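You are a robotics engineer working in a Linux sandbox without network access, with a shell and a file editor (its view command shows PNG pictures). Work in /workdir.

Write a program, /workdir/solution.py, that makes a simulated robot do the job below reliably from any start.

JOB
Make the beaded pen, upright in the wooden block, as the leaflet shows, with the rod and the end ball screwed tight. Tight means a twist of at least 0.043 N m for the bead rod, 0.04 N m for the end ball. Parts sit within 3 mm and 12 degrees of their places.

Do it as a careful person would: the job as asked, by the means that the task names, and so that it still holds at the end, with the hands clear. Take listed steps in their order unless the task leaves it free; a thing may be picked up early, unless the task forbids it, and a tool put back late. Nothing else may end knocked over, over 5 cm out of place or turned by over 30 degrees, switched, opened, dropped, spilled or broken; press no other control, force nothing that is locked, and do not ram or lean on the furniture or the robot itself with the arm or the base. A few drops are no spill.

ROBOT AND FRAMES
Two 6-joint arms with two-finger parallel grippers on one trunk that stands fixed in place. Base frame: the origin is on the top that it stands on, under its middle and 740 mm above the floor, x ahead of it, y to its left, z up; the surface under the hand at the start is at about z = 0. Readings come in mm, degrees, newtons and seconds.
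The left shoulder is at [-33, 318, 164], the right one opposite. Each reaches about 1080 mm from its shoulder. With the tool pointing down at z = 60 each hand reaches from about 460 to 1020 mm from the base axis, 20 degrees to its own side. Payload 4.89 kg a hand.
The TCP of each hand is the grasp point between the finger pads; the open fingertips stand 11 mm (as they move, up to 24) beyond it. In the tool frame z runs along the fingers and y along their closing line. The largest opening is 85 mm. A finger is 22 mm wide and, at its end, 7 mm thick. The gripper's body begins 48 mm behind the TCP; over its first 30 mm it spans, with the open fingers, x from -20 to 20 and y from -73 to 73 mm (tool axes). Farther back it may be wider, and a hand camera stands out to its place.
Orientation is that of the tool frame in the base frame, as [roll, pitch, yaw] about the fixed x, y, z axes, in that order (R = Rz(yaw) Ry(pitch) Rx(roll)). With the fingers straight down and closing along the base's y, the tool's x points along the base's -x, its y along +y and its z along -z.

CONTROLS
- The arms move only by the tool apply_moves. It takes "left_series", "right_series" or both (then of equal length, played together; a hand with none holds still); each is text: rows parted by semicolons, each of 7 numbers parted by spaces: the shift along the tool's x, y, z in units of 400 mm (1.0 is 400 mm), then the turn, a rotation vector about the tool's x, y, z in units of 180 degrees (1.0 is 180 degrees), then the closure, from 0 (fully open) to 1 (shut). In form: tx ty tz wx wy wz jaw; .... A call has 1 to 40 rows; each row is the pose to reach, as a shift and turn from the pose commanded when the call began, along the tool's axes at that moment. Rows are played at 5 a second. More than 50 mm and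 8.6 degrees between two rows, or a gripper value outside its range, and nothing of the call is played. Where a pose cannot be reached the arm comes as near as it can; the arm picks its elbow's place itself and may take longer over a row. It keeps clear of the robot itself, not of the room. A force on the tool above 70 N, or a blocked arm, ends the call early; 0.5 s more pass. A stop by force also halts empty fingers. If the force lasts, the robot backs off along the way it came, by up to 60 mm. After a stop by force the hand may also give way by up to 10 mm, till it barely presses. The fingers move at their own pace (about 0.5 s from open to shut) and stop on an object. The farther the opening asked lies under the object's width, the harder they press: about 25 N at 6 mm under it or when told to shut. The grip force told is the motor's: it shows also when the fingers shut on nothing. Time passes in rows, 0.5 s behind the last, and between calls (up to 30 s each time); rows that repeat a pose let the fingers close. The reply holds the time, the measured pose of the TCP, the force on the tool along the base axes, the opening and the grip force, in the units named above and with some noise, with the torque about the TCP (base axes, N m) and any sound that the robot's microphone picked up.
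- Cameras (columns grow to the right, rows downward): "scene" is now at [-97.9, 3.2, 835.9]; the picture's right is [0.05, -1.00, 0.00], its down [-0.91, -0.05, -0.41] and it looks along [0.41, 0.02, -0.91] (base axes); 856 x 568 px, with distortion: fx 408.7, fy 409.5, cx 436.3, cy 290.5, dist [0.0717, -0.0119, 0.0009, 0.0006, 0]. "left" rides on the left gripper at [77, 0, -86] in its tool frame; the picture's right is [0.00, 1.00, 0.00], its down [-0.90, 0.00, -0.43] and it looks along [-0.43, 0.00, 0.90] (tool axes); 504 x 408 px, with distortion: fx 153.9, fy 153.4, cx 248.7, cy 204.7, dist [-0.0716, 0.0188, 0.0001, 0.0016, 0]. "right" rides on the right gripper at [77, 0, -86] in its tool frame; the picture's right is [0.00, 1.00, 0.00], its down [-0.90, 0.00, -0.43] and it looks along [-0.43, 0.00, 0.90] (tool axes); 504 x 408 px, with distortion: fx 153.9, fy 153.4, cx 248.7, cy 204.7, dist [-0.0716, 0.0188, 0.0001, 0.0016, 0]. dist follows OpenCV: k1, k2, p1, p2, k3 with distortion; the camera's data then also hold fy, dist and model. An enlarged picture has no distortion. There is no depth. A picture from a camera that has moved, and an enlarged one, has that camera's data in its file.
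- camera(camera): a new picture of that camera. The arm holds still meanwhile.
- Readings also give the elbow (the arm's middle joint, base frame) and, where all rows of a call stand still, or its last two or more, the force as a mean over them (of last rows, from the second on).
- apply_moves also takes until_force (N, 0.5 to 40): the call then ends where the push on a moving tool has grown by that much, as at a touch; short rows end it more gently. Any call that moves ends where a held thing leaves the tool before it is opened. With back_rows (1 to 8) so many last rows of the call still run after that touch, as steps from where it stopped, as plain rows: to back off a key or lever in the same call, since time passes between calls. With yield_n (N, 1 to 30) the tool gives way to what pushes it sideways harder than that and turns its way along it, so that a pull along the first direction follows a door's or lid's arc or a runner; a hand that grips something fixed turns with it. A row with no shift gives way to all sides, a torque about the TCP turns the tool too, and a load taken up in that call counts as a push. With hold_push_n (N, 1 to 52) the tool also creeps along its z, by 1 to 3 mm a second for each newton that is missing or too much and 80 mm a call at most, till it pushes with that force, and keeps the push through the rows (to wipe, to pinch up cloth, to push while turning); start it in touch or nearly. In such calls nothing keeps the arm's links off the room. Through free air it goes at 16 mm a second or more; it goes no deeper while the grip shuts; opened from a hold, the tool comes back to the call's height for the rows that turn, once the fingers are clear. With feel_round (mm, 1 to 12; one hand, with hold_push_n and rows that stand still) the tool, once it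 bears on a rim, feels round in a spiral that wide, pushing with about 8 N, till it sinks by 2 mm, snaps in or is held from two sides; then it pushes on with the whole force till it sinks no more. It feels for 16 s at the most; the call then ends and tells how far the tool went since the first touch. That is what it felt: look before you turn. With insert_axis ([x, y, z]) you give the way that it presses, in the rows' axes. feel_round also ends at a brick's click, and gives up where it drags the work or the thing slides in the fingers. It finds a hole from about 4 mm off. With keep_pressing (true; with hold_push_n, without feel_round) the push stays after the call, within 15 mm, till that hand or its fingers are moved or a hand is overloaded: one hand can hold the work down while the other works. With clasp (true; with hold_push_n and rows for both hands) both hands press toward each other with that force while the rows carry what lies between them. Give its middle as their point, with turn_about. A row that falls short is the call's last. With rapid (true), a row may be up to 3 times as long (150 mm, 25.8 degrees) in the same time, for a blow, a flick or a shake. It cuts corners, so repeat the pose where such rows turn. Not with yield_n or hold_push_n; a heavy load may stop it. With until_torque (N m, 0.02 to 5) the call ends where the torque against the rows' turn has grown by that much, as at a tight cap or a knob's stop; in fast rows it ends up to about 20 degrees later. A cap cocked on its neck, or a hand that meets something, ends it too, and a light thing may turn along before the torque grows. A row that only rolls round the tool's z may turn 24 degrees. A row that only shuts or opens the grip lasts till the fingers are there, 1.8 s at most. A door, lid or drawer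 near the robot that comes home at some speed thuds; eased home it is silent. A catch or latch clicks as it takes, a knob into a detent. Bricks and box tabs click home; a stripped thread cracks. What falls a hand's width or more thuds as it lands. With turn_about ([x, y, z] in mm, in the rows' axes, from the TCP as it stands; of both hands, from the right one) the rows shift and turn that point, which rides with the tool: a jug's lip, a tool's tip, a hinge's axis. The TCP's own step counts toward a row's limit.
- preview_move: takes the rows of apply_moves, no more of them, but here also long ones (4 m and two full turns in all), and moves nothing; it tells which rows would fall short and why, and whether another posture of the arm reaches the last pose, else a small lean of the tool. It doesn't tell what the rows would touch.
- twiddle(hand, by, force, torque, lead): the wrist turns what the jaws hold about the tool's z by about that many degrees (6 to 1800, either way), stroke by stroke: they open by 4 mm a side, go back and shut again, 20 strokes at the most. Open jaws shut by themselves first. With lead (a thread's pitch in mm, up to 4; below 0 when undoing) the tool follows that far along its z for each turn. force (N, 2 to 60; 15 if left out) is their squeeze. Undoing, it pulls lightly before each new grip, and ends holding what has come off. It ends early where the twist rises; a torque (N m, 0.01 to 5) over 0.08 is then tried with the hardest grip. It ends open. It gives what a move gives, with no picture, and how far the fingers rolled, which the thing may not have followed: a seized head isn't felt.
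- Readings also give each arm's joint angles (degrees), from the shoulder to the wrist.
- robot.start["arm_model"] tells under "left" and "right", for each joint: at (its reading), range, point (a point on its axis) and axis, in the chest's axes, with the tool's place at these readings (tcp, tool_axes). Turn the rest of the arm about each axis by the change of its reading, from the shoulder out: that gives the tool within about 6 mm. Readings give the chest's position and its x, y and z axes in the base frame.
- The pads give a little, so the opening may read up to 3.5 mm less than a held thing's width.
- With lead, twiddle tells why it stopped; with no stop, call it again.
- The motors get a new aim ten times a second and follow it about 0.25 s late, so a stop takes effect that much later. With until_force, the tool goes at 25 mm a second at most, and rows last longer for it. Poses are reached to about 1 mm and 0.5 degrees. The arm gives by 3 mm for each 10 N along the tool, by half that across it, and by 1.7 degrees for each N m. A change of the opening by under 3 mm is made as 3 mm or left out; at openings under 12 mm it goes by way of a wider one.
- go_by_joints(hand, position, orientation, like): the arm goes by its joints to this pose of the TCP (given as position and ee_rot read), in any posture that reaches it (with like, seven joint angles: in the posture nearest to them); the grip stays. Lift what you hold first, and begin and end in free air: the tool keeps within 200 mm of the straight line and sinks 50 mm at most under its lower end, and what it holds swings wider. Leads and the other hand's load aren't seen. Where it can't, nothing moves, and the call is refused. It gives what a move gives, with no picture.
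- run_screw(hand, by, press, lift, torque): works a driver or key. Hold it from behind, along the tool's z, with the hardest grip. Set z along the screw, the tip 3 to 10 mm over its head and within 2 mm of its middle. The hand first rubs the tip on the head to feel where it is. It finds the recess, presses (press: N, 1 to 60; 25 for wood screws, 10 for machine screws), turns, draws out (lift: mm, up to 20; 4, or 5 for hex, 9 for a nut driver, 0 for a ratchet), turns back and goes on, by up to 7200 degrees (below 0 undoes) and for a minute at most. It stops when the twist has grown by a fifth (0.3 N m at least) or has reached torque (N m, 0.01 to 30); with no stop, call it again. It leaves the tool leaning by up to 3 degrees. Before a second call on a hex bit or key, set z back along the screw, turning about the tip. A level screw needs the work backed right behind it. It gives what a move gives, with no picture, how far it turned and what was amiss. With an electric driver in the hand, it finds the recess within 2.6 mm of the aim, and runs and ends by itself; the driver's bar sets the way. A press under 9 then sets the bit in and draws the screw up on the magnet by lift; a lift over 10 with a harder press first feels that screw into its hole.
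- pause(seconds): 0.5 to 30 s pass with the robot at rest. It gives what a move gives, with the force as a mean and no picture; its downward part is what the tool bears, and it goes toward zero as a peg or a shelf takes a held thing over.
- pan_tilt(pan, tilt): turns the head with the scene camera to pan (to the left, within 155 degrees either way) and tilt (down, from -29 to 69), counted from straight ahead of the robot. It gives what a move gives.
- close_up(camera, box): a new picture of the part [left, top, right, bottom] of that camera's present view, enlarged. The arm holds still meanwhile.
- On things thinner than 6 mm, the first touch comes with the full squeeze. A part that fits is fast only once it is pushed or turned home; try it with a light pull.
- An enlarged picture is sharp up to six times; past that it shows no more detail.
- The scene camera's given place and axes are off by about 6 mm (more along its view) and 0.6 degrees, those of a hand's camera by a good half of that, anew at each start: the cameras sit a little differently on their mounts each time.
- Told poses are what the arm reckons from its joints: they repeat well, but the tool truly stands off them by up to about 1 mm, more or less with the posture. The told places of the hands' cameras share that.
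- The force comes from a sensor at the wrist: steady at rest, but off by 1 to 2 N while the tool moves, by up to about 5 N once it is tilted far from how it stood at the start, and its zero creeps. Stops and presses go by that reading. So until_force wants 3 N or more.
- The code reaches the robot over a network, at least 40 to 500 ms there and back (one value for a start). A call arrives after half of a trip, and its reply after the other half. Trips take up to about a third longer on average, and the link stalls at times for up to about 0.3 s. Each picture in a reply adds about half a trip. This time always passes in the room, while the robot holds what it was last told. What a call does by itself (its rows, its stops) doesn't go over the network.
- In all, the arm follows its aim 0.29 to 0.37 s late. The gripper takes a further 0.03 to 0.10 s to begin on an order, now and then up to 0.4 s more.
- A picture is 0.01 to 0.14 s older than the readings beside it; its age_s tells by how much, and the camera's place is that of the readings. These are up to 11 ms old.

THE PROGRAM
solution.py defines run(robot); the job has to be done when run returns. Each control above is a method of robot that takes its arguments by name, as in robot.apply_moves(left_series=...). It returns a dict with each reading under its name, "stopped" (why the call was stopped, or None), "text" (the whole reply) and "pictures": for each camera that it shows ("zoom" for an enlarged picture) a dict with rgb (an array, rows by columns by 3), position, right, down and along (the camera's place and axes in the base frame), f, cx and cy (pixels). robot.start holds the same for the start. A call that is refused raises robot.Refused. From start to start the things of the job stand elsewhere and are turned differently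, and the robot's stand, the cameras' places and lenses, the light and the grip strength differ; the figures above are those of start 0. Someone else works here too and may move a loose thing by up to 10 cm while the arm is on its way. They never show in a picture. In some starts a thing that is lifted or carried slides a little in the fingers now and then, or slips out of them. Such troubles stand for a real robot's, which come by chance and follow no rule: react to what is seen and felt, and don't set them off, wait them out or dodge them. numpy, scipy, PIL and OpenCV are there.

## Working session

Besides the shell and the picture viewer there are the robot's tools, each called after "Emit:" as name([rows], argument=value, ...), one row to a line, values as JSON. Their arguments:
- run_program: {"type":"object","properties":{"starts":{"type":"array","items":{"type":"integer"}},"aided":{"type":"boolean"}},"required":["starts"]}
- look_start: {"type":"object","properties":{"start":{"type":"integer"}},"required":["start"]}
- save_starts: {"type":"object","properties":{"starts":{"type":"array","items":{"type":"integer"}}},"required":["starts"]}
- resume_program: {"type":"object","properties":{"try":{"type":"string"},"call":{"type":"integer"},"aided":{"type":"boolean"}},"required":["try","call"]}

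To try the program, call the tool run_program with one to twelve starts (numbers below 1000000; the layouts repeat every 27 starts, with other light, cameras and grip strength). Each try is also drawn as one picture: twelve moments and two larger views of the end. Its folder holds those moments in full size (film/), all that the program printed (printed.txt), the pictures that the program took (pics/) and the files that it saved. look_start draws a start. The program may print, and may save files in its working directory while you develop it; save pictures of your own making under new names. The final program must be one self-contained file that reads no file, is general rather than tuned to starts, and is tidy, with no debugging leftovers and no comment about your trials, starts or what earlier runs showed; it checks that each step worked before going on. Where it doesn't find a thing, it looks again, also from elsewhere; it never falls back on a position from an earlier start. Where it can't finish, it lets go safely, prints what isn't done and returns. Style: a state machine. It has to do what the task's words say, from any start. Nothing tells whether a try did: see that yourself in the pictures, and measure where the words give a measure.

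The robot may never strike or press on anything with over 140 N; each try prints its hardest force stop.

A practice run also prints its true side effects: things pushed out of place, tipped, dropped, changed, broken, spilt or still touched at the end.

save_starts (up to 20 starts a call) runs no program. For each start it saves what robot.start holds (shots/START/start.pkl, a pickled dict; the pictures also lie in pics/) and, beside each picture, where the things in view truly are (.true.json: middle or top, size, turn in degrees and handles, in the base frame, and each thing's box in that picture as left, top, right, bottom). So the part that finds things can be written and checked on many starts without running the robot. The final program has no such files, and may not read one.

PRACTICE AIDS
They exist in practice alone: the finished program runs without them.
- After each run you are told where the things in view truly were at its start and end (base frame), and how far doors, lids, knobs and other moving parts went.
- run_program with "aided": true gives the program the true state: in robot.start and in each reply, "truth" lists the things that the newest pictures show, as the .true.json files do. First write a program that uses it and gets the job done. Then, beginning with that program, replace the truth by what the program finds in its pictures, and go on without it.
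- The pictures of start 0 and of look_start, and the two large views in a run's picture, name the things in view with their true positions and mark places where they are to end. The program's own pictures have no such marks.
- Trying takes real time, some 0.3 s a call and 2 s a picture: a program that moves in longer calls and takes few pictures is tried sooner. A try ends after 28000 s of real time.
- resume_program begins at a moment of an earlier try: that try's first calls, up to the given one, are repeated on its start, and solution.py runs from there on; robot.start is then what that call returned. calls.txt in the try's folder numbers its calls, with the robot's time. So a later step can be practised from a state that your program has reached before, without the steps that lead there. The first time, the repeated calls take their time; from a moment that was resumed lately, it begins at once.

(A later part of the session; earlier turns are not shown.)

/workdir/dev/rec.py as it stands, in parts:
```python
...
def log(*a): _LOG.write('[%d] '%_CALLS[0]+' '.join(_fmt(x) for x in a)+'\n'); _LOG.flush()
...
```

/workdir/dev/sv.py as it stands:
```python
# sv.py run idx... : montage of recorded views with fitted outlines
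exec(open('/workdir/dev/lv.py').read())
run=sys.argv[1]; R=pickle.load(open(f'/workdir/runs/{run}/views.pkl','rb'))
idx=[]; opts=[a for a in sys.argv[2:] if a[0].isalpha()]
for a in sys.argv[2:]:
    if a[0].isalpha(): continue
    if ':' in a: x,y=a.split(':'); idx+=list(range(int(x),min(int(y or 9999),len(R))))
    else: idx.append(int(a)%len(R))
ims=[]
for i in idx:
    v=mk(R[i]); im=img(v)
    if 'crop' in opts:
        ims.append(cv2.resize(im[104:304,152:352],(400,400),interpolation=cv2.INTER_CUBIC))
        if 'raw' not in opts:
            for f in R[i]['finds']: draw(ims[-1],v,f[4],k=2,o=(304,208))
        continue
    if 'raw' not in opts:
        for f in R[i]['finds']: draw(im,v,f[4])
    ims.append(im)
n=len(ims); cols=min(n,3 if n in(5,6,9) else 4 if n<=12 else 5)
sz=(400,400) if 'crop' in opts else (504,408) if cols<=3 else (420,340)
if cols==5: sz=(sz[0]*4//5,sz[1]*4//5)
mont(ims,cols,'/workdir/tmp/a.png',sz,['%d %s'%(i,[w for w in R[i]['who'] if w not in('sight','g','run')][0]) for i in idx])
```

Emit:
run_program(starts=[0,1,2,3,4,5,6,7,8,13,16,19], aided=true)

```text
start 0: the program ran to its end; ended at 630 s after 308 calls; force stops 0; side effects: none; picture: runs/033_start0/film.png
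truly, at the start (base frame, mm): wooden pen block middle [232.0, -26.0, 23.0], turned -94.0 degrees; short pen barrel middle [322.0, 233.0, 54.0], turned -91.0 degrees; brass ink cartridge middle [322.0, 163.0, 57.0], turned -91.0 degrees; pink bead middle [244.0, -161.0, 31.0], turned -72.0 degrees; gold spacer middle [328.0, -244.0, 28.0], turned -72.0 degrees; white bead middle [208.0, -228.0, 32.0], turned -72.0 degrees; big teal bead middle [260.0, -211.0, 34.0], turned -72.0 degrees; yellow bead middle [297.0, -145.0, 32.0], turned -72.0 degrees; gold spacer middle [192.0, -178.0, 28.0], turned -72.0 degrees; pink bead middle [276.0, -260.0, 31.0], turned -72.0 degrees; bead rod middle [237.0, 234.0, 66.0], turned -91.0 degrees; end ball middle [237.0, 164.0, 32.0], turned -91.0 degrees; beaded pen leaflet middle [557.0, -8.0, 133.0], turned -92.0 degrees; black bead middle [313.0, -194.0, 31.0], turned -72.0 degrees; mica tub middle [615.0, -620.0, 35.0], turned -74.0 degrees; bead board middle [260.0, -211.0, 16.0], turned -72.0 degrees
truly, at the end (base frame, mm): wooden pen block middle [232.0, -26.0, 23.0], turned -94.0 degrees; pink bead middle [245.0, -161.0, 31.0], turned -71.0 degrees; gold spacer middle [329.0, -243.0, 28.0], turned -72.0 degrees; white bead middle [208.0, -227.0, 32.0], turned -70.0 degrees; big teal bead middle [261.0, -211.0, 34.0], turned -57.0 degrees; yellow bead middle [297.0, -144.0, 32.0], turned -79.0 degrees; gold spacer middle [193.0, -178.0, 28.0], turned -68.0 degrees; pink bead middle [276.0, -260.0, 31.0], turned -71.0 degrees; bead rod middle [237.0, 234.0, 66.0], turned -91.0 degrees; end ball middle [236.0, 164.0, 32.0], turned -83.0 degrees; pen parts board middle [282.0, 198.0, 24.0], turned -91.0 degrees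; beaded pen leaflet middle [557.0, -8.0, 133.0], turned -92.0 degrees; black bead middle [313.0, -194.0, 31.0], turned -72.0 degrees; bead board middle [261.0, -211.0, 16.0], turned -72.0 degrees; red bead middle [224.0, -277.0, 32.0], turned -72.0 degrees

start 1: the program ran to its end; ended at 562 s after 308 calls; force stops 0; side effects: none; picture: runs/033_start1/film.png
truly, at the start (base frame, mm): wooden pen block middle [194.0, 31.0, 23.0], turned -80.0 degrees; short pen barrel middle [266.0, 239.0, 54.0], turned -100.0 degrees; brass ink cartridge middle [255.0, 170.0, 57.0], turned -100.0 degrees; pink bead middle [269.0, -123.0, 31.0], turned -69.0 degrees; gold spacer middle [357.0, -201.0, 28.0], turned -69.0 degrees; white bead middle [236.0, -192.0, 32.0], turned -69.0 degrees; big teal bead middle [287.0, -172.0, 34.0], turned -69.0 degrees; yellow bead middle [320.0, -104.0, 32.0], turned -69.0 degrees; gold spacer middle [217.0, -143.0, 28.0], turned -69.0 degrees; pink bead middle [305.0, -221.0, 31.0], turned -69.0 degrees; bead rod middle [183.0, 254.0, 66.0], turned -100.0 degrees; end ball middle [170.0, 185.0, 32.0], turned -100.0 degrees; beaded pen leaflet middle [518.0, -34.0, 133.0], turned -89.0 degrees; mica tub middle [565.0, -620.0, 35.0], turned -75.0 degrees; black bead middle [338.0, -153.0, 31.0], turned -69.0 degrees
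truly, at the end (base frame, mm): wooden pen block middle [194.0, 31.0, 23.0], turned -80.0 degrees; short pen barrel middle [266.0, 239.0, 54.0], turned -100.0 degrees; brass ink cartridge middle [253.0, 171.0, 57.0], turned -101.0 degrees; pink bead middle [268.0, -123.0, 31.0], turned -68.0 degrees; gold spacer middle [357.0, -201.0, 28.0], turned -67.0 degrees; white bead middle [235.0, -192.0, 32.0], turned -68.0 degrees; big teal bead middle [286.0, -171.0, 34.0], turned -69.0 degrees; yellow bead middle [319.0, -104.0, 32.0], turned -78.0 degrees; gold spacer middle [217.0, -143.0, 28.0], turned -63.0 degrees; pink bead middle [305.0, -221.0, 31.0], turned -68.0 degrees; bead rod middle [182.0, 254.0, 66.0], turned -101.0 degrees; end ball middle [169.0, 185.0, 32.0], turned -106.0 degrees; pen parts board middle [220.0, 211.0, 24.0], turned -100.0 degrees; bead board middle [287.0, -172.0, 16.0], turned -69.0 degrees; black bead middle [338.0, -152.0, 31.0], turned -69.0 degrees; beaded pen leaflet middle [518.0, -34.0, 133.0], turned -89.0 degrees

start 2: the program ran to its end; ended at 660 s after 308 calls; force stops 0; side effects: none; picture: runs/033_start2/film.png
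truly, at the start (base frame, mm): wooden pen block middle [171.0, -177.0, 23.0], turned -95.0 degrees; short pen barrel middle [284.0, 81.0, 54.0], turned -65.0 degrees; brass ink cartridge middle [314.0, 18.0, 57.0], turned -65.0 degrees; pink bead middle [229.0, -292.0, 31.0], turned -85.0 degrees; gold spacer middle [294.0, -390.0, 28.0], turned -85.0 degrees; white bead middle [179.0, -349.0, 32.0], turned -85.0 degrees; big teal bead middle [234.0, -344.0, 34.0], turned -85.0 degrees; yellow bead middle [284.0, -287.0, 32.0], turned -85.0 degrees; gold spacer middle [175.0, -297.0, 28.0], turned -85.0 degrees; pink bead middle [239.0, -395.0, 31.0], turned -85.0 degrees; bead rod middle [207.0, 45.0, 66.0], turned -65.0 degrees; end ball middle [236.0, -19.0, 32.0], turned -65.0 degrees; beaded pen leaflet middle [510.0, -111.0, 133.0], turned -87.0 degrees; pen parts board middle [262.0, 32.0, 24.0], turned -65.0 degrees; purple t-shirt middle [51.0, -840.0, 28.0], its own corners (two of the hem, then the upper outer ends) [[33.0, -903.0, 2.0], [120.0, -874.0, 2.0], [147.0, -844.0, 1.0], [-31.0, -884.0, 1.0]], the middle of its top edge [72.0, -740.0, 2.0], 20% lying open; mica tub middle [565.0, -770.0, 35.0], turned -74.0 degrees
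truly, at the end (base frame, mm): wooden pen block middle [171.0, -177.0, 23.0], turned -95.0 degrees; short pen barrel middle [284.0, 81.0, 54.0], turned -65.0 degrees; brass ink cartridge middle [314.0, 18.0, 57.0], turned -65.0 degrees; pink bead middle [229.0, -292.0, 31.0], turned -86.0 degrees; gold spacer middle [294.0, -390.0, 28.0], turned -95.0 degrees; white bead middle [179.0, -349.0, 32.0], turned -85.0 degrees; big teal bead middle [234.0, -344.0, 34.0], turned -81.0 degrees; yellow bead middle [284.0, -287.0, 32.0], turned -85.0 degrees; gold spacer middle [175.0, -298.0, 28.0], turned -109.0 degrees; pink bead middle [239.0, -396.0, 31.0], turned -66.0 degrees; bead rod middle [207.0, 45.0, 66.0], turned -65.0 degrees; end ball middle [236.0, -18.0, 32.0], turned -72.0 degrees; pen parts board middle [262.0, 32.0, 24.0], turned -65.0 degrees; beaded pen leaflet middle [510.0, -111.0, 133.0], turned -87.0 degrees; black bead middle [289.0, -339.0, 31.0], turned -84.0 degrees; bead board middle [234.0, -344.0, 16.0], turned -84.0 degrees

start 3: the program ran to its end; ended at 546 s after 308 calls; force stops 0; side effects: none; picture: runs/033_start3/film.png
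truly, at the start (base frame, mm): wooden pen block middle [282.0, 22.0, 23.0], turned -90.0 degrees; short pen barrel middle [388.0, 286.0, 54.0], turned -104.0 degrees; brass ink cartridge middle [372.0, 218.0, 57.0], turned -104.0 degrees; pink bead middle [314.0, -93.0, 31.0], turned -94.0 degrees; gold spacer middle [362.0, -200.0, 28.0], turned -94.0 degrees; white bead middle [256.0, -141.0, 32.0], turned -94.0 degrees; big teal bead middle [311.0, -145.0, 34.0], turned -94.0 degrees; yellow bead middle [369.0, -97.0, 32.0], turned -94.0 degrees; gold spacer middle [259.0, -89.0, 28.0], turned -94.0 degrees; pink bead middle [307.0, -196.0, 31.0], turned -94.0 degrees; bead rod middle [306.0, 307.0, 66.0], turned -104.0 degrees; end ball middle [289.0, 239.0, 32.0], turned -104.0 degrees; beaded pen leaflet middle [590.0, 67.0, 133.0], turned -82.0 degrees; mica tub middle [665.0, -570.0, 35.0], turned -74.0 degrees; black bead middle [365.0, -149.0, 31.0], turned -94.0 degrees; pen parts board middle [341.0, 262.0, 24.0], turned -104.0 degrees
truly, at the end (base frame, mm): wooden pen block middle [282.0, 22.0, 23.0], turned -90.0 degrees; short pen barrel middle [388.0, 286.0, 54.0], turned -104.0 degrees; brass ink cartridge middle [371.0, 219.0, 57.0], turned -104.0 degrees; pink bead middle [314.0, -92.0, 31.0], turned -91.0 degrees; gold spacer middle [362.0, -199.0, 28.0], turned -95.0 degrees; white bead middle [256.0, -139.0, 32.0], turned -97.0 degrees; big teal bead middle [311.0, -144.0, 34.0], turned -96.0 degrees; yellow bead middle [369.0, -95.0, 32.0], turned -92.0 degrees; gold spacer middle [260.0, -87.0, 28.0], turned -111.0 degrees; pink bead middle [306.0, -195.0, 31.0], turned -98.0 degrees; bead rod middle [306.0, 307.0, 66.0], turned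 -104.0 degrees; end ball middle [289.0, 239.0, 32.0], turned -105.0 degrees; pen parts board middle [341.0, 262.0, 24.0], turned -104.0 degrees; beaded pen leaflet middle [590.0, 67.0, 133.0], turned -82.0 degrees; bead board middle [311.0, -143.0, 16.0], turned -94.0 degrees; black bead middle [365.0, -148.0, 31.0], turned -94.0 degrees

start 4: the program ran to its end; ended at 559 s after 308 calls; force stops 0; side effects: none; picture: runs/033_start4/film.png
truly, at the start (base frame, mm): wooden pen block middle [281.0, 18.0, 23.0], turned -97.0 degrees; short pen barrel middle [399.0, 283.0, 54.0], turned -97.0 degrees; brass ink cartridge middle [391.0, 214.0, 57.0], turned -97.0 degrees; pink bead middle [380.0, -88.0, 31.0], turned -90.0 degrees; gold spacer middle [436.0, -191.0, 28.0], turned -90.0 degrees; white bead middle [325.0, -140.0, 32.0], turned -90.0 degrees; big teal bead middle [380.0, -140.0, 34.0], turned -90.0 degrees; yellow bead middle [435.0, -87.0, 32.0], turned -90.0 degrees; gold spacer middle [325.0, -88.0, 28.0], turned -90.0 degrees; pink bead middle [381.0, -192.0, 31.0], turned -90.0 degrees; bead rod middle [314.0, 294.0, 66.0], turned -97.0 degrees; end ball middle [306.0, 224.0, 32.0], turned -97.0 degrees; beaded pen leaflet middle [617.0, 88.0, 133.0], turned -91.0 degrees; mica tub middle [665.0, -570.0, 35.0], turned -74.0 degrees; pen parts board middle [355.0, 253.0, 24.0], turned -97.0 degrees; black bead middle [435.0, -139.0, 31.0], turned -90.0 degrees
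truly, at the end (base frame, mm): wooden pen block middle [281.0, 18.0, 23.0], turned -97.0 degrees; pink bead middle [380.0, -88.0, 31.0], turned -89.0 degrees; gold spacer middle [436.0, -192.0, 28.0], turned -91.0 degrees; white bead middle [326.0, -141.0, 32.0], turned -90.0 degrees; big teal bead middle [381.0, -140.0, 34.0], turned -95.0 degrees; yellow bead middle [435.0, -88.0, 32.0], turned -91.0 degrees; gold spacer middle [326.0, -88.0, 28.0], turned -89.0 degrees; pink bead middle [380.0, -192.0, 31.0], turned -91.0 degrees; bead rod middle [314.0, 294.0, 66.0], turned -97.0 degrees; end ball middle [305.0, 224.0, 32.0], turned -96.0 degrees; pen parts board middle [354.0, 253.0, 24.0], turned -97.0 degrees; beaded pen leaflet middle [617.0, 88.0, 133.0], turned -91.0 degrees; bead board middle [381.0, -140.0, 16.0], turned -90.0 degrees; black bead middle [435.0, -140.0, 31.0], turned -90.0 degrees; red bead middle [326.0, -192.0, 32.0], turned -90.0 degrees

start 5: the program ran to its end; ended at 633 s after 308 calls; force stops 0; side effects: none; picture: runs/033_start5/film.png
truly, at the start (base frame, mm): wooden pen block middle [252.0, -99.0, 23.0], turned -115.0 degrees; short pen barrel middle [314.0, 132.0, 54.0], turned -103.0 degrees; brass ink cartridge middle [300.0, 64.0, 57.0], turned -103.0 degrees; pink bead middle [334.0, -220.0, 31.0], turned -97.0 degrees; gold spacer middle [376.0, -329.0, 28.0], turned -97.0 degrees; white bead middle [273.0, -265.0, 32.0], turned -97.0 degrees; big teal bead middle [328.0, -271.0, 34.0], turned -97.0 degrees; yellow bead middle [389.0, -226.0, 32.0], turned -97.0 degrees; gold spacer middle [279.0, -213.0, 28.0], turned -97.0 degrees; pink bead middle [322.0, -323.0, 31.0], turned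 -97.0 degrees; bead rod middle [231.0, 151.0, 66.0], turned -103.0 degrees; end ball middle [216.0, 82.0, 32.0], turned -103.0 degrees; beaded pen leaflet middle [552.0, -93.0, 133.0], turned -91.0 degrees; pen parts board middle [267.0, 107.0, 24.0], turned -103.0 degrees; mica tub middle [615.0, -720.0, 35.0], turned -74.0 degrees; black bead middle [383.0, -278.0, 31.0], turned -97.0 degrees
truly, at the end (base frame, mm): wooden pen block middle [252.0, -99.0, 23.0], turned -115.0 degrees; short pen barrel middle [314.0, 132.0, 54.0], turned -103.0 degrees; pink bead middle [333.0, -220.0, 31.0], turned -76.0 degrees; gold spacer middle [376.0, -330.0, 28.0], turned -101.0 degrees; white bead middle [274.0, -265.0, 32.0], turned -97.0 degrees; big teal bead middle [328.0, -272.0, 34.0], turned -98.0 degrees; yellow bead middle [388.0, -227.0, 32.0], turned -113.0 degrees; gold spacer middle [279.0, -213.0, 28.0], turned -83.0 degrees; pink bead middle [322.0, -323.0, 31.0], turned -97.0 degrees; bead rod middle [231.0, 151.0, 66.0], turned -103.0 degrees; end ball middle [216.0, 82.0, 32.0], turned -103.0 degrees; pen parts board middle [267.0, 107.0, 24.0], turned -103.0 degrees; beaded pen leaflet middle [552.0, -93.0, 133.0], turned -91.0 degrees; bead board middle [328.0, -272.0, 16.0], turned -97.0 degrees; black bead middle [382.0, -278.0, 31.0], turned -97.0 degrees; red bead middle [267.0, -317.0, 32.0], turned -97.0 degrees

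start 6: the program ran to its end; ended at 553 s after 308 calls; force stops 0; side effects: none; picture: runs/033_start6/film.png
truly, at the start (base frame, mm): wooden pen block middle [227.0, -49.0, 23.0], turned -68.0 degrees; short pen barrel middle [311.0, 177.0, 54.0], turned -91.0 degrees; brass ink cartridge middle [310.0, 108.0, 57.0], turned -91.0 degrees; pink bead middle [298.0, -193.0, 31.0], turned -86.0 degrees; gold spacer middle [360.0, -292.0, 28.0], turned -86.0 degrees; white bead middle [247.0, -249.0, 32.0], turned -86.0 degrees; big teal bead middle [302.0, -244.0, 34.0], turned -86.0 degrees; yellow bead middle [352.0, -188.0, 32.0], turned -86.0 degrees; gold spacer middle [243.0, -197.0, 28.0], turned -86.0 degrees; pink bead middle [306.0, -296.0, 31.0], turned -86.0 degrees; bead rod middle [226.0, 179.0, 66.0], turned -91.0 degrees; end ball middle [224.0, 109.0, 32.0], turned -91.0 degrees; beaded pen leaflet middle [542.0, -53.0, 133.0], turned -84.0 degrees; mica tub middle [615.0, -670.0, 35.0], turned -74.0 degrees; black bead middle [356.0, -240.0, 31.0], turned -86.0 degrees; red bead middle [251.0, -300.0, 32.0], turned -86.0 degrees
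truly, at the end (base frame, mm): wooden pen block middle [227.0, -49.0, 23.0], turned -68.0 degrees; short pen barrel middle [311.0, 177.0, 54.0], turned -91.0 degrees; pink bead middle [297.0, -193.0, 31.0], turned -86.0 degrees; gold spacer middle [360.0, -292.0, 28.0], turned -86.0 degrees; white bead middle [246.0, -249.0, 32.0], turned -85.0 degrees; big teal bead middle [301.0, -245.0, 34.0], turned -86.0 degrees; yellow bead middle [352.0, -189.0, 32.0], turned -86.0 degrees; gold spacer middle [242.0, -198.0, 28.0], turned -87.0 degrees; pink bead middle [305.0, -297.0, 31.0], turned -86.0 degrees; end ball middle [224.0, 109.0, 32.0], turned -89.0 degrees; pen parts board middle [270.0, 143.0, 24.0], turned -91.0 degrees; beaded pen leaflet middle [542.0, -53.0, 133.0], turned -84.0 degrees; bead board middle [301.0, -245.0, 16.0], turned -86.0 degrees; red bead middle [250.0, -301.0, 32.0], turned -86.0 degrees

start 7: the program ran to its end; ended at 575 s after 308 calls; force stops 0; side effects: none; picture: runs/033_start7/film.png
truly, at the start (base frame, mm): wooden pen block middle [265.0, 52.0, 23.0], turned -112.0 degrees; short pen barrel middle [346.0, 290.0, 54.0], turned -68.0 degrees; brass ink cartridge middle [373.0, 227.0, 57.0], turned -68.0 degrees; pink bead middle [315.0, -91.0, 31.0], turned -82.0 degrees; gold spacer middle [384.0, -186.0, 28.0], turned -82.0 degrees; white bead middle [268.0, -150.0, 32.0], turned -82.0 degrees; big teal bead middle [322.0, -142.0, 34.0], turned -82.0 degrees; yellow bead middle [370.0, -83.0, 32.0], turned -82.0 degrees; gold spacer middle [261.0, -98.0, 28.0], turned -82.0 degrees; pink bead middle [330.0, -194.0, 31.0], turned -82.0 degrees; bead rod middle [267.0, 258.0, 66.0],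 turned -68.0 degrees; end ball middle [294.0, 194.0, 32.0], turned -68.0 degrees; beaded pen leaflet middle [578.0, -28.0, 133.0], turned -86.0 degrees; black bead middle [377.0, -134.0, 31.0], turned -82.0 degrees; red bead middle [275.0, -201.0, 32.0], turned -82.0 degrees; pen parts board middle [322.0, 243.0, 24.0], turned -68.0 degrees
truly, at the end (base frame, mm): wooden pen block middle [265.0, 52.0, 23.0], turned -112.0 degrees; brass ink cartridge middle [373.0, 227.0, 57.0], turned -68.0 degrees; pink bead middle [317.0, -91.0, 31.0], turned -87.0 degrees; gold spacer middle [385.0, -186.0, 28.0], turned -104.0 degrees; white bead middle [268.0, -149.0, 32.0], turned -82.0 degrees; big teal bead middle [324.0, -142.0, 34.0], turned -83.0 degrees; yellow bead middle [371.0, -83.0, 32.0], turned -108.0 degrees; gold spacer middle [262.0, -98.0, 28.0], turned -84.0 degrees; pink bead middle [330.0, -193.0, 31.0], turned -83.0 degrees; bead rod middle [267.0, 258.0, 66.0], turned -68.0 degrees; end ball middle [294.0, 193.0, 32.0], turned -69.0 degrees; pen parts board middle [322.0, 243.0, 24.0], turned -68.0 degrees; bead board middle [323.0, -142.0, 16.0], turned -82.0 degrees; black bead middle [378.0, -135.0, 31.0], turned -82.0 degrees; beaded pen leaflet middle [578.0, -28.0, 133.0], turned -86.0 degrees; red bead middle [276.0, -201.0, 32.0], turned -82.0 degrees

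start 8: the program ran to its end; ended at 605 s after 309 calls; force stops 0; side effects: none; picture: runs/033_start8/film.png
truly, at the start (base frame, mm): wooden pen block middle [233.0, -80.0, 23.0], turned -92.0 degrees; short pen barrel middle [328.0, 122.0, 54.0], turned -91.0 degrees; brass ink cartridge middle [328.0, 53.0, 57.0], turned -91.0 degrees; pink bead middle [303.0, -207.0, 31.0], turned -109.0 degrees; gold spacer middle [322.0, -323.0, 28.0], turned -109.0 degrees; white bead middle [234.0, -239.0, 32.0], turned -109.0 degrees; big teal bead middle [286.0, -256.0, 34.0], turned -109.0 degrees; yellow bead middle [355.0, -225.0, 32.0], turned -109.0 degrees; gold spacer middle [251.0, -190.0, 28.0], turned -109.0 degrees; pink bead middle [270.0, -306.0, 31.0], turned -109.0 degrees; bead rod middle [243.0, 123.0, 66.0], turned -91.0 degrees; end ball middle [242.0, 53.0, 32.0], turned -91.0 degrees; beaded pen leaflet middle [543.0, -144.0, 133.0], turned -93.0 degrees; mica tub middle [615.0, -720.0, 35.0], turned -75.0 degrees; black bead middle [339.0, -274.0, 31.0], turned -109.0 degrees; pen parts board middle [288.0, 87.0, 24.0], turned -91.0 degrees
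truly, at the end (base frame, mm): wooden pen block middle [233.0, -80.0, 23.0], turned -92.0 degrees; short pen barrel middle [328.0, 122.0, 54.0], turned -91.0 degrees; brass ink cartridge middle [328.0, 53.0, 57.0], turned -91.0 degrees; pink bead middle [303.0, -207.0, 31.0], turned -89.0 degrees; gold spacer middle [322.0, -323.0, 28.0], turned -106.0 degrees; white bead middle [234.0, -239.0, 32.0], turned -109.0 degrees; big teal bead middle [286.0, -257.0, 34.0], turned -90.0 degrees; yellow bead middle [274.0, -192.0, 24.0], turned 135.0 degrees; gold spacer middle [251.0, -190.0, 28.0], turned -109.0 degrees; pink bead middle [269.0, -306.0, 31.0], turned -109.0 degrees; bead rod middle [243.0, 123.0, 66.0], turned -91.0 degrees; end ball middle [242.0, 53.0, 32.0], turned -90.0 degrees; pen parts board middle [288.0, 87.0, 24.0], turned -91.0 degrees; bead board middle [286.0, -257.0, 16.0], turned -109.0 degrees; black bead middle [338.0, -274.0, 31.0], turned -109.0 degrees; red bead middle [217.0, -288.0, 32.0], turned -109.0 degrees

start 13: the program ran to its end; ended at 554 s after 308 calls; force stops 0; side effects: none; picture: runs/033_start13/film.png
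truly, at the start (base frame, mm): wooden pen block middle [156.0, -40.0, 23.0], turned -71.0 degrees; short pen barrel middle [225.0, 186.0, 54.0], turned -83.0 degrees; brass ink cartridge middle [235.0, 117.0, 57.0], turned -83.0 degrees; pink bead middle [241.0, -148.0, 31.0], turned -90.0 degrees; gold spacer middle [296.0, -252.0, 28.0], turned -90.0 degrees; white bead middle [186.0, -200.0, 32.0], turned -90.0 degrees; big teal bead middle [241.0, -200.0, 34.0], turned -90.0 degrees; yellow bead middle [296.0, -148.0, 32.0], turned -90.0 degrees; gold spacer middle [186.0, -148.0, 28.0], turned -90.0 degrees; pink bead middle [241.0, -252.0, 31.0], turned -90.0 degrees; bead rod middle [141.0, 175.0, 66.0], turned -83.0 degrees; end ball middle [150.0, 106.0, 32.0], turned -83.0 degrees; beaded pen leaflet middle [457.0, -64.0, 133.0], turned -87.0 degrees; black bead middle [296.0, -200.0, 31.0], turned -90.0 degrees; mica tub middle [515.0, -670.0, 35.0], turned -74.0 degrees; bead board middle [241.0, -200.0, 16.0], turned -90.0 degrees
truly, at the end (base frame, mm): wooden pen block middle [156.0, -40.0, 23.0], turned -71.0 degrees; short pen barrel middle [225.0, 186.0, 54.0], turned -83.0 degrees; pink bead middle [241.0, -148.0, 31.0], turned -76.0 degrees; gold spacer middle [296.0, -253.0, 28.0], turned -90.0 degrees; white bead middle [187.0, -201.0, 32.0], turned -90.0 degrees; big teal bead middle [241.0, -201.0, 34.0], turned -114.0 degrees; yellow bead middle [296.0, -149.0, 32.0], turned -91.0 degrees; gold spacer middle [187.0, -148.0, 28.0], turned -67.0 degrees; pink bead middle [241.0, -252.0, 31.0], turned -90.0 degrees; bead rod middle [141.0, 175.0, 66.0], turned -83.0 degrees; end ball middle [150.0, 105.0, 32.0], turned -88.0 degrees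; pen parts board middle [190.0, 146.0, 24.0], turned -83.0 degrees; bead board middle [241.0, -201.0, 16.0], turned -90.0 degrees; black bead middle [296.0, -201.0, 31.0], turned -90.0 degrees; beaded pen leaflet middle [457.0, -64.0, 133.0], turned -87.0 degrees; red bead middle [186.0, -252.0, 32.0], turned -90.0 degrees

start 16: the program crashed; ended at 25 s after 14 calls; force stops 0; side effects: none; picture: runs/033_start16/film.png
truly, at the start (base frame, mm): wooden pen block middle [128.0, -57.0, 23.0], turned -110.0 degrees; short pen barrel middle [229.0, 191.0, 54.0], turned -108.0 degrees; brass ink cartridge middle [209.0, 125.0, 57.0], turned -108.0 degrees; pink bead middle [209.0, -200.0, 31.0], turned -101.0 degrees; gold spacer middle [243.0, -312.0, 28.0], turned -101.0 degrees; white bead middle [145.0, -240.0, 32.0], turned -101.0 degrees; big teal bead middle [199.0, -251.0, 34.0], turned -101.0 degrees; yellow bead middle [263.0, -210.0, 32.0], turned -101.0 degrees; gold spacer middle [155.0, -189.0, 28.0], turned -101.0 degrees; pink bead middle [189.0, -302.0, 31.0], turned -101.0 degrees; bead rod middle [148.0, 217.0, 66.0], turned -108.0 degrees; end ball middle [127.0, 151.0, 32.0], turned -108.0 degrees; beaded pen leaflet middle [441.0, 1.0, 133.0], turned -83.0 degrees; mica tub middle [515.0, -670.0, 35.0], turned -74.0 degrees; black bead middle [253.0, -261.0, 31.0], turned -101.0 degrees; pen parts board middle [181.0, 170.0, 24.0], turned -108.0 degrees
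truly, at the end (base frame, mm): wooden pen block middle [209.0, -15.0, 23.0], turned -105.0 degrees; short pen barrel middle [229.0, 191.0, 54.0], turned -108.0 degrees; brass ink cartridge middle [209.0, 125.0, 57.0], turned -108.0 degrees; pink bead middle [209.0, -200.0, 31.0], turned -101.0 degrees; gold spacer middle [243.0, -312.0, 28.0], turned -101.0 degrees; white bead middle [145.0, -240.0, 32.0], turned -101.0 degrees; big teal bead middle [199.0, -251.0, 34.0], turned -101.0 degrees; yellow bead middle [263.0, -210.0, 32.0], turned -101.0 degrees; gold spacer middle [155.0, -189.0, 28.0], turned -101.0 degrees; pink bead middle [189.0, -302.0, 31.0], turned -101.0 degrees; bead rod middle [148.0, 217.0, 66.0], turned -108.0 degrees; end ball middle [127.0, 151.0, 32.0], turned -108.0 degrees; bead board middle [199.0, -251.0, 16.0], turned -101.0 degrees; red bead middle [135.0, -291.0, 32.0], turned -101.0 degrees; pen parts board middle [181.0, 170.0, 24.0], turned -108.0 degrees; black bead middle [253.0, -261.0, 31.0], turned -101.0 degrees
Traceback (most recent call last):
  File "solution.py", line 1304, in run
    try: _run(_Spy(robot))
         ~~~~^^^^^^^^^^^^^
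  File "solution.py", line 1231, in run
    job=Job(robot); job.start(); job.calibrate_camera(job.left)
                                 ~~~~~~~~~~~~~~~~~~~~^^^^^^^^^^
  File "solution.py", line 841, in calibrate_camera
    point, view = self.sight(hole, spot, 14 if len(sightings) < 2 else 5, "block's hole")
                  ~~~~~~~~~~^^^^^^^^^^^^^^^^^^^^^^^^^^^^^^^^^^^^^^^^^^^^^^^^^^^^^^^^^^^^^
  File "solution.py", line 800, in sight
    raise Trouble(f"the {what} is not where it should be")
<run_path>.Trouble: the block's hole is not where it should be

start 19: the program ran to its end; ended at 614 s after 308 calls; force stops 0; side effects: none; picture: runs/033_start19/film.png
truly, at the start (base frame, mm): wooden pen block middle [297.0, -113.0, 23.0], turned -83.0 degrees; short pen barrel middle [373.0, 133.0, 54.0], turned -102.0 degrees; brass ink cartridge middle [360.0, 65.0, 57.0], turned -102.0 degrees; pink bead middle [392.0, -231.0, 31.0], turned -103.0 degrees; gold spacer middle [423.0, -344.0, 28.0], turned -103.0 degrees; white bead middle [327.0, -269.0, 32.0], turned -103.0 degrees; big teal bead middle [380.0, -281.0, 34.0], turned -103.0 degrees; yellow bead middle [445.0, -243.0, 32.0], turned -103.0 degrees; gold spacer middle [338.0, -219.0, 28.0], turned -103.0 degrees; pink bead middle [369.0, -332.0, 31.0], turned -103.0 degrees; bead rod middle [290.0, 150.0, 66.0], turned -102.0 degrees; end ball middle [276.0, 82.0, 32.0], turned -102.0 degrees; beaded pen leaflet middle [600.0, -52.0, 133.0], turned -89.0 degrees; mica tub middle [665.0, -720.0, 35.0], turned -74.0 degrees; pen parts board middle [327.0, 107.0, 24.0], turned -102.0 degrees; purple t-shirt middle [151.0, -790.0, 28.0], its own corners (two of the hem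, then the upper outer ends) [[133.0, -853.0, 2.0], [220.0, -824.0, 2.0], [247.0, -794.0, 1.0], [69.0, -834.0, 1.0]], the middle of its top edge [172.0, -690.0, 2.0], 20% lying open
truly, at the end (base frame, mm): wooden pen block middle [297.0, -113.0, 23.0], turned -83.0 degrees; pink bead middle [392.0, -230.0, 31.0], turned -99.0 degrees; gold spacer middle [424.0, -344.0, 28.0], turned -102.0 degrees; white bead middle [328.0, -269.0, 32.0], turned -103.0 degrees; big teal bead middle [382.0, -281.0, 34.0], turned -102.0 degrees; yellow bead middle [446.0, -242.0, 32.0], turned -102.0 degrees; gold spacer middle [339.0, -218.0, 28.0], turned -104.0 degrees; pink bead middle [370.0, -332.0, 31.0], turned -102.0 degrees; bead rod middle [290.0, 151.0, 66.0], turned -102.0 degrees; end ball middle [276.0, 82.0, 32.0], turned -100.0 degrees; pen parts board middle [327.0, 107.0, 24.0], turned -102.0 degrees; beaded pen leaflet middle [600.0, -52.0, 133.0], turned -89.0 degrees; bead board middle [381.0, -281.0, 16.0], turned -103.0 degrees; red bead middle [316.0, -320.0, 32.0], turned -103.0 degrees; black bead middle [435.0, -293.0, 31.0], turned -103.0 degrees
```

```bash
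cd /workdir; python3 - <<'E'
import re,glob,numpy as np
for d in sorted(glob.glob('runs/033_*')):
    L=open(d+'/log.txt').read().split('\n'); out=[]; cur=None; ball=[]
    for l in L:
        if '== pick' in l or '== ball' in l: cur=[l.split('== ')[1]]; out.append(cur)
        m=re.search(r' in (\w+-?\d*) (.*?) t (\S+) w (\S+) \[(.*?)\] tilt (\S+)',l)
        if m and cur is not None and m[1] not in('up','back'): cur.append((m[1],float(m[4]),np.array(m[5].split(),float),int(m[6])))
        if 'TROUBLE' in l and cur is not None: cur.append(l[:90])
    s=''
    for c in out:
        ev=[e for e in c[1:] if not isinstance(e,str)]
        if not ev: s+='\n   '+str(c); continue
        ch=max(np.abs(e[2]-ev[0][2]).max() for e in ev if e[0]!='set')
        if 'ball' in c[0]: s+=' | %s %s'%(c[0],[e[3] for e in ev])
        elif ch>1.6 or max(e[3] for e in ev)>5 or any(isinstance(e,str) for e in c[1:]): s+='\n   EVENT '+c[0]+' '+str([e if isinstance(e,str) else (e[0],e[1],e[2].round(1).tolist(),e[3]) for e in c[1:]])+'\n'
        else: s+=' %d'%max(e[3] for e in ev)
    print(d[9:],s)
E
```

```text
start0  4 0 2 0 2 0 2 1 3 1 | ball 18 [1, 1, 7, 7, 7, 12, 12, 0] | ball 14 [1, 1, 2, 2, 2, 10, 10, 0]
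start1  1 0 2 1 2 2 2 2 3 3 | ball 18 [0, 0, 1, 1, 1, 10, 10, 0] | ball 14 [4, 4, 3, 4, 4, 11, 10, 0]
start13  4 1 2 1 2 1 1 2 2 3 | ball 18 [1, 1, 1, 1, 1, 10, 10, 0] | ball 14 [4, 4, 5, 5, 5, 13, 9, 0]
start16 
start19  2 1 2 0 3 3 2 2 1 0 | ball 18 [2, 2, 2, 2, 2, 10, 10, 0] | ball 14 [5, 6, 5, 6, 6, 11, 12, 0]
start2  2 2 1 1 3 3 2
   EVENT pick 7 gold spacer [('grip', 11.2, [1.0, -0.1, 20.5], 2), ('lift', 11.2, [1.0, -0.2, 20.0], 2), ('over', 10.8, [0.1, 0.2, 17.2], 1), ('set', 30.0, [1.1, -1.0, 19.8], 0)]
 2 3 | ball 18 [0, 0, 0, 0, 0, 10, 10, 0] | ball 14 [4, 3, 3, 4, 4, 9, 12, 0]
start3  1 1 1 3 3
   EVENT pick 5 pink bead [('grip', 11.5, [0.8, 0.2, 17.9], 0), ('lift', 11.5, [0.6, 0.0, 18.1], 0), ('over', 11.5, [0.0, 0.2, 17.1], 0), ('set', 29.9, [1.2, 2.5, 20.7], 32)]
 3 3 0 3 | ball 18 [0, 0, 1, 1, 1, 10, 10, 0] | ball 14 [0, 1, 0, 0, 0, 10, 10, 0]
start4  2 1 2 2 2 0 1 2 0 4 | ball 18 [0, 1, 1, 1, 1, 10, 10, 0] | ball 14 [0, 0, 0, 0, 0, 10, 10, 0]
start5  2 2 3 2 0 0 1 2 2 1 | ball 18 [1, 1, 1, 1, 1, 10, 10, 0] | ball 14 [1, 1, 16, 16, 16, 19, 18, 0]
start6  3 1 2 2 3 1 0 2 2 2 | ball 18 [0, 0, 0, 0, 0, 10, 10, 0] | ball 14 [1, 1, 1, 1, 1, 10, 10, 0]
start7  4 1 0 3 2 1 1 0 1 2 | ball 18 [0, 0, 1, 1, 1, 10, 10, 0] | ball 14 [2, 2, 1, 2, 2, 10, 10, 0]
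start8  1 1 2 2 2 2
   EVENT pick 6 gold spacer [('grip', 11.2, [0.2, 1.0, 19.4], 1), ('lift', 11.2, [0.1, 1.1, 18.8], 1), ('over', 11.2, [0.6, 0.4, 17.7], 1), ('set', 30.1, [0.3, 1.5, 18.9], 0)]
 3 2
   EVENT pick 9 yellow bead [('grip', 13.6, [0.4, 1.4, 17.4], 3), ('lift', 13.6, [0.7, 0.7, 18.2], 3), ('over', 9.4, [-1.6, 1.2, -21.6], 24), '[220] TROUBLE lost', ('after', 9.4, [-1.0, 0.8, -22.4], 24), ('after2', 9.4, [-1.0, 0.9, -22.2], 24), ('opened', 30.4, [74.2, -46.3, 210.3], 0)]
 | ball 18 [1, 1, 1, 1, 1, 10, 10, 0] | ball 14 [2, 2, 2, 2, 3, 10, 11, 0]
```

```bash
cd /workdir; for r in 010 011 012; do grep -h "^turn\|^shut" runs/${r}_start0/printed.txt | cut -c1-130 | head -20; echo; done; grep -A8 "== pick 9" runs/033_start8/log.txt | cut -c1-160; python3 dev/sv.py 033_start8 35 >/dev/null; ls runs/033_start8/pics | tail -150 | head -0; grep -n "in over\|in up" runs/033_start8/log.txt | tail -8 | cut -c1-120
```

```text
shut R [0.02, 0.02, 0.02, 0.02, 0.03, 0.03, 0.02, 0.02, 0.03, 0.03, 0.03, 0.03] [0.0175 0.0425 0.025 ] L [-0.3425  0.2317  0.0883]
turn -65 R [0.02, 0.03, 0.02, 0.02, 0.03, 0.02, 0.03, 0.03, 0.02, 0.02, 0.02, 0.02] [0.0742 0.0842 0.0233] L [-0.26    0.3067  0.1
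turn -75 R [0.04, 0.04, 0.04, 0.03, 0.04, 0.03, 0.04, 0.04, 0.04, 0.04, 0.03, 0.03] [0.0975 0.0983 0.0367] L [-0.18    0.3783  0.1
turn -100 R [0.03, 0.02, 0.02, 0.03, 0.02, 0.02, 0.02, 0.03, 0.03, 0.02, 0.02, 0.02] [0.155  0.1517 0.0233] L [-0.1592  0.4833  0.
turn -130 R [0.03, 0.02, 0.03, 0.02, 0.03, 0.02, 0.02, 0.02, 0.03, 0.02, 0.02, 0.02] [0.2092 0.1917 0.0233] L [-0.15    0.5025  0.
shut R [0.02, 0.02, 0.01, 0.01, 0.02, 0.01, 0.01, 0.02, 0.02, 0.02, 0.02, 0.02] [-0.0042 -0.0242  0.0167] L [-0.2675  0.4008  0.19

shut R [0.0, 0.0, 0.01, 0.0, 0.0, 0.0] [ 0.0433 -0.005   0.0017] 18.7 -60.0 [(90.0, 0), (115.0, 0)]
turn 295 R [0.03, 0.03, 0.04, 0.03, 0.04, 0.03] [ 0.02   -0.0283  0.0333] 19.0 -65.1 [(90.0, 0), (115.0, 0)]
turn 285 R [0.05, 0.04, 0.05, 0.05, 0.05, 0.05] [ 0.0133 -0.02    0.0483] 18.2 -75.0 [(90.0, 0), (114.0, 0)]
turn 260 R [0.01, 0.01, 0.01, 0.01, 0.01, 0.01] [-0.015  -0.0133  0.01  ] 18.6 -99.9 [(90.0, 0), (114.0, 0)]
turn 230 R [0.03, 0.02, 0.03, 0.02, 0.02, 0.02] [-0.0533 -0.0233  0.0233] 19.4 -130.1 [(90.0, 0), (114.0, 0)]
shut R [0.02, 0.02, 0.01, 0.02, 0.02, 0.02] [-0.04   -0.0367  0.0183] 19.5 -130.1 [(90.0, 0), (114.0, 0)]
turn 260 R [0.0, 0.0, 0.0, 0.0, 0.01, 0.0] [-0.0517 -0.0767  0.0017] 18.5 -99.9 [(90.0, 0), (115.0, 0)]
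turn 250 R [0.01, 0.01, 0.01, 0.01, 0.01, 0.01] [-0.0417 -0.02    0.01  ] 18.8 -110.1 [(90.0, 0), (115.0, 0)]
turn 245 R [0.01, 0.01, 0.01, 0.02, 0.02, 0.02] [-0.0317 -0.03    0.015 ] 18.9 -114.8 [(90.0, 0), (115.0, 0)]
turn 240 R [0.03, 0.02, 0.03, 0.02, 0.02, 0.02] [-0.0283 -0.0533  0.0233] 18.5 -120.1 [(90.0, 0), (114.0, 0)]
turn 235 R [0.02, 0.01, 0.01, 0.01, 0.01, 0.01] [ 0.02   -0.06    0.0117] 19.1 -125.0 [(90.0, 0), (114.0, 0)]
turn 230 R [0.0, 0.0, 0.0, 0.0, 0.0, 0.0] [-0.0283 -0.0517  0.    ] 18.6 -130.1 [(90.0, 0), (114.0, 0)]
turn 220 R [0.01, 0.01, 0.01, 0.01, 0.01, 0.02] [-0.01   -0.0367  0.0117] 18.7 -140.1 [(90.0, 0), (115.0, 0)]
turn 200 R [0.02, 0.02, 0.02, 0.01, 0.01, 0.01] [-0.0033 -0.0167  0.015 ] 19.5 -159.9 [(90.0, 0), (115.0, 0)]

shut Tz -0.068 [-0.9 -0.7  0.8] 129.7 [(90.0, 0, 10.0), (114.0, 0, 76.0)]  []
turn 5 Tz -0.031 [-1.  -1.1  0.5] 124.9 [(89.0, 0, 10.0), (109.0, 0, 76.0)]  []
turn 10 Tz -0.001 [-0.9 -1.3  0. ] 120.0 [(89.0, 0, 10.0), (105.0, 0, 76.0)]  []
turn 15 Tz 0.009 [-1.1 -1.3 -0.1] 115.2 [(89.0, 0, 10.0), (100.0, 0, 76.0)]  []
turn 20 Tz 0.027 [-0.2 -0.6  0.4] 110.3 [(89.0, 0, 10.0), (95.0, 0, 76.0)]  []
turn 25 Tz 0.014 [-0.6 -1.1  0.2] 105.3 [(89.0, 0, 10.0), (90.0, 0, 76.0)]  []
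turn 30 Tz 0.031 [ 1.6 -0.5 -0.3] 100.3 [(89.0, 0, 10.0), (90.0, 0, 76.0)]  []
turn 35 Tz -0.009 [ 0.1 -0.4 -0.1] 95.2 [(89.0, 0, 10.0), (90.0, 0, 76.0)]  []
turn 40 Tz 0.043 [ 0.3 -0.4 -0.1] 90.1 [(89.0, 0, 10.0), (90.0, 0, 76.0)]  []
turn 45 Tz 0.114 [ 2.8 -1.4 -0.9] 85.1 [(89.0, 0, 10.0), (89.0, 0, 76.0)]  []
turn 50 Tz 0.125 [ 0.4 -0.9 -0.8] 80.6 [(89.0, 0, 10.0), (89.0, 0, 76.0)]  []
turn 55 Tz 0.097 [ 0.6 -1.1 -0.4] 75.0 [(89.0, 0, 10.0), (89.0, 0, 76.0)]  []
turn 60 Tz 0.078 [ 0.7 -1.  -0.7] 70.3 [(89.0, 0, 10.0), (89.0, 0, 76.0)]  []
turn 65 Tz 0.084 [ 1.  -1.9 -0.7] 64.9 [(89.0, 0, 10.0), (89.0, 0, 76.0)]  []
turn 70 Tz 0.057 [ 0.2 -1.2 -0.4] 60.4 [(89.0, 0, 10.0), (89.0, 0, 76.0)]  []
turn 75 Tz 0.156 [ 1.  -1.8 -0.7] 55.2 [(89.0, 0, 10.0), (89.0, 0, 76.0)]  []
turn 80 Tz 0.156 [ 0.3  1.2 -0.7] 52.2 [(89.0, 0, 10.0), (89.0, 0, 76.0)]  []
turn 85 Tz 0.120 [-2.2  5.  -0.7] 51.9 [(89.0, 0, 10.0), (89.0, 0, 76.0)]  []
turn 90 Tz 0.118 [-5.2  5.4 -0.6] 51.6 [(89.0, 1, 10.0), (89.0, 1, 76.0)]  []

[205] == pick 9 yellow bead
[206] grip 125.4 0 30.0
[209]    tint yellow bead 0.879 52.6 0.662 1.5
[211]    tint yellow bead 0.745 37.0 0.61 0.864
[213] gripped 13.6 31.5 [ 0.7 -0.1 -0.4]
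[214]    in grip yellow bead t 371.6 w 13.6 [ 0.43  1.43 17.4 ] tilt 3 yaw -105.0 at [355.0, -225.0, 33.0]
[216]    in lift yellow bead t 374.0 w 13.6 [ 0.67  0.74 18.2 ] tilt 3 yaw -105.0 at [354.0, -225.0, 72.0]
[217]    in up yellow bead t 376.3 w 9.4 [ -1.4    1.6  -21.59] tilt 24 yaw -96.0 at [356.0, -225.0, 256.0]
[219]    in over yellow bead t 378.4 w 9.4 [ -1.61   1.2  -21.61] tilt 24 yaw -56.0 at [234.0, -79.0, 256.0]
167:[198]    in up pink bead t 343.4 w 11.9 [-0.26  0.5  17.8 ] tilt 2 yaw -107.0 at [303.0, -208.0, 217.0]
168:[200]    in over pink bead t 345.6 w 11.9 [-0.81  0.2  18.  ] tilt 2 yaw -67.0 at [233.0, -80.0, 217.0]
179:[217]    in up yellow bead t 376.3 w 9.4 [ -1.4    1.6  -21.59] tilt 24 yaw -96.0 at [356.0, -225.0, 256.0]
180:[219]    in over yellow bead t 378.4 w 9.4 [ -1.61   1.2  -21.61] tilt 24 yaw -56.0 at [234.0, -79.0, 256.0]
209:[263]    in up end ball t 458.4 w 11.5 [-0.4   0.39 17.7 ] tilt 1 yaw -91.0 at [242.0, 53.0, 217.0]
210:[265]    in over end ball t 460.4 w 11.5 [-0.56  0.33 17.9 ] tilt 1 yaw -50.0 at [233.0, -79.0, 217.0]
226:[293]    in up end ball t 545.5 w 11.5 [-0.52  0.16 13.9 ] tilt 2 yaw -91.0 at [242.0, 53.0, 221.0]
227:[295]    in over end ball t 547.6 w 11.5 [ 0.06  0.23 13.5 ] tilt 2 yaw -50.0 at [233.0, -80.0, 221.0]
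```

```bash
cd /workdir; python3 - <<'E'
import re,glob,numpy as np
from collections import defaultdict
D=defaultdict(list)
for d in sorted(glob.glob('runs/033_*')):
    prev=None
    for l in open(d+'/log.txt'):
        m=re.search(r' in (\w+-?\d*) (.*?) t (\S+) w (\S+) \[(.*?)\] tilt (\S+) yaw (\S+)',l)
        if not m: continue
        e=(m[1],float(m[4]),np.array(m[5].split(),float),int(m[6]))
        if m[1]!='grip' and prev and not m[1].startswith('lean') and not prev[0].startswith('lean') and m[1]!='set':
            dz=e[2][2]-prev[2][2]; dt=e[3]-prev[3]; dw=e[1]-prev[1]
            D[m[1]].append((dz,dt,dw))
            if abs(dz)>1.35 or abs(dt)>1 or abs(dw)>.2: print(d[9:],m[2],'t',m[3],prev[0],'->',m[1],'dz %.1f dtilt %d dw %.1f'%(dz,dt,dw))
        prev=e
for k,v in D.items(): v=np.array(v); print(k,len(v),np.median(v,0).round(2),v.std(0).round(2))
E
```

```text
start0 yellow bead t 153.5 over -> back dz -1.8 dtilt 1 dw 0.0
start0 teal bead t 222.3 over -> back dz -0.8 dtilt 0 dw -0.7
start0 yellow bead t 395.6 over -> back dz -1.6 dtilt 0 dw 0.0
start0 end ball t 480.1 lift -> up dz 0.3 dtilt 5 dw 0.0
start13 gold spacer t 64.1 grip -> lift dz 0.5 dtilt 0 dw 0.4
start13 gold spacer t 67.9 up -> over dz -0.1 dtilt 0 dw -0.4
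start13 teal bead t 186.5 lift -> up dz -0.2 dtilt 0 dw -0.4
start13 pink bead t 312.2 over -> back dz -0.3 dtilt -1 dw -0.4
start19 pink bead t 116.0 over -> back dz 0.2 dtilt 3 dw 0.0
start2 gold spacer t 92.4 over -> back dz -1.0 dtilt 1 dw -0.3
start2 pink bead t 271.1 up -> over dz -0.1 dtilt 2 dw 0.0
start2 gold spacer t 344.7 up -> over dz -2.1 dtilt -1 dw -0.4
start3 pink bead t 97.1 lift -> up dz 0.2 dtilt -1 dw -0.4
start3 yellow bead t 129.8 over -> back dz -0.6 dtilt 3 dw 0.0
start5 pink bead t 115.4 lift -> up dz -0.4 dtilt 0 dw -0.6
start5 yellow bead t 149.6 lift -> up dz -0.7 dtilt 0 dw -0.3
start5 end ball t 575.5 up -> over dz -0.1 dtilt 15 dw 0.0
start7 yellow bead t 350.3 grip -> lift dz -0.6 dtilt 1 dw 0.8
start8 yellow bead t 145.8 up -> over dz 0.0 dtilt 1 dw -0.4
start8 yellow bead t 376.3 lift -> up dz -39.8 dtilt 21 dw -4.2
start8 yellow bead t 384.4 after2 -> opened dz 232.5 dtilt -24 dw 21.0
lift 132 [-0.2  0.   0. ] [0.45 0.36 0.08]
up 132 [0. 0. 0.] [3.47 1.9  0.37]
over 132 [0.1 0.  0. ] [0.47 1.39 0.06]
back 110 [-0.09  0.    0.  ] [0.54 0.6  0.08]
wait 44 [0. 0. 0.] [0.07 0.32 0.  ]
after 1 [0. 0. 0.] [0. 0. 0.]
after2 1 [0.2 0.  0. ] [0. 0. 0.]
opened 1 [232.5 -24.   21. ] [0. 0. 0.]
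```

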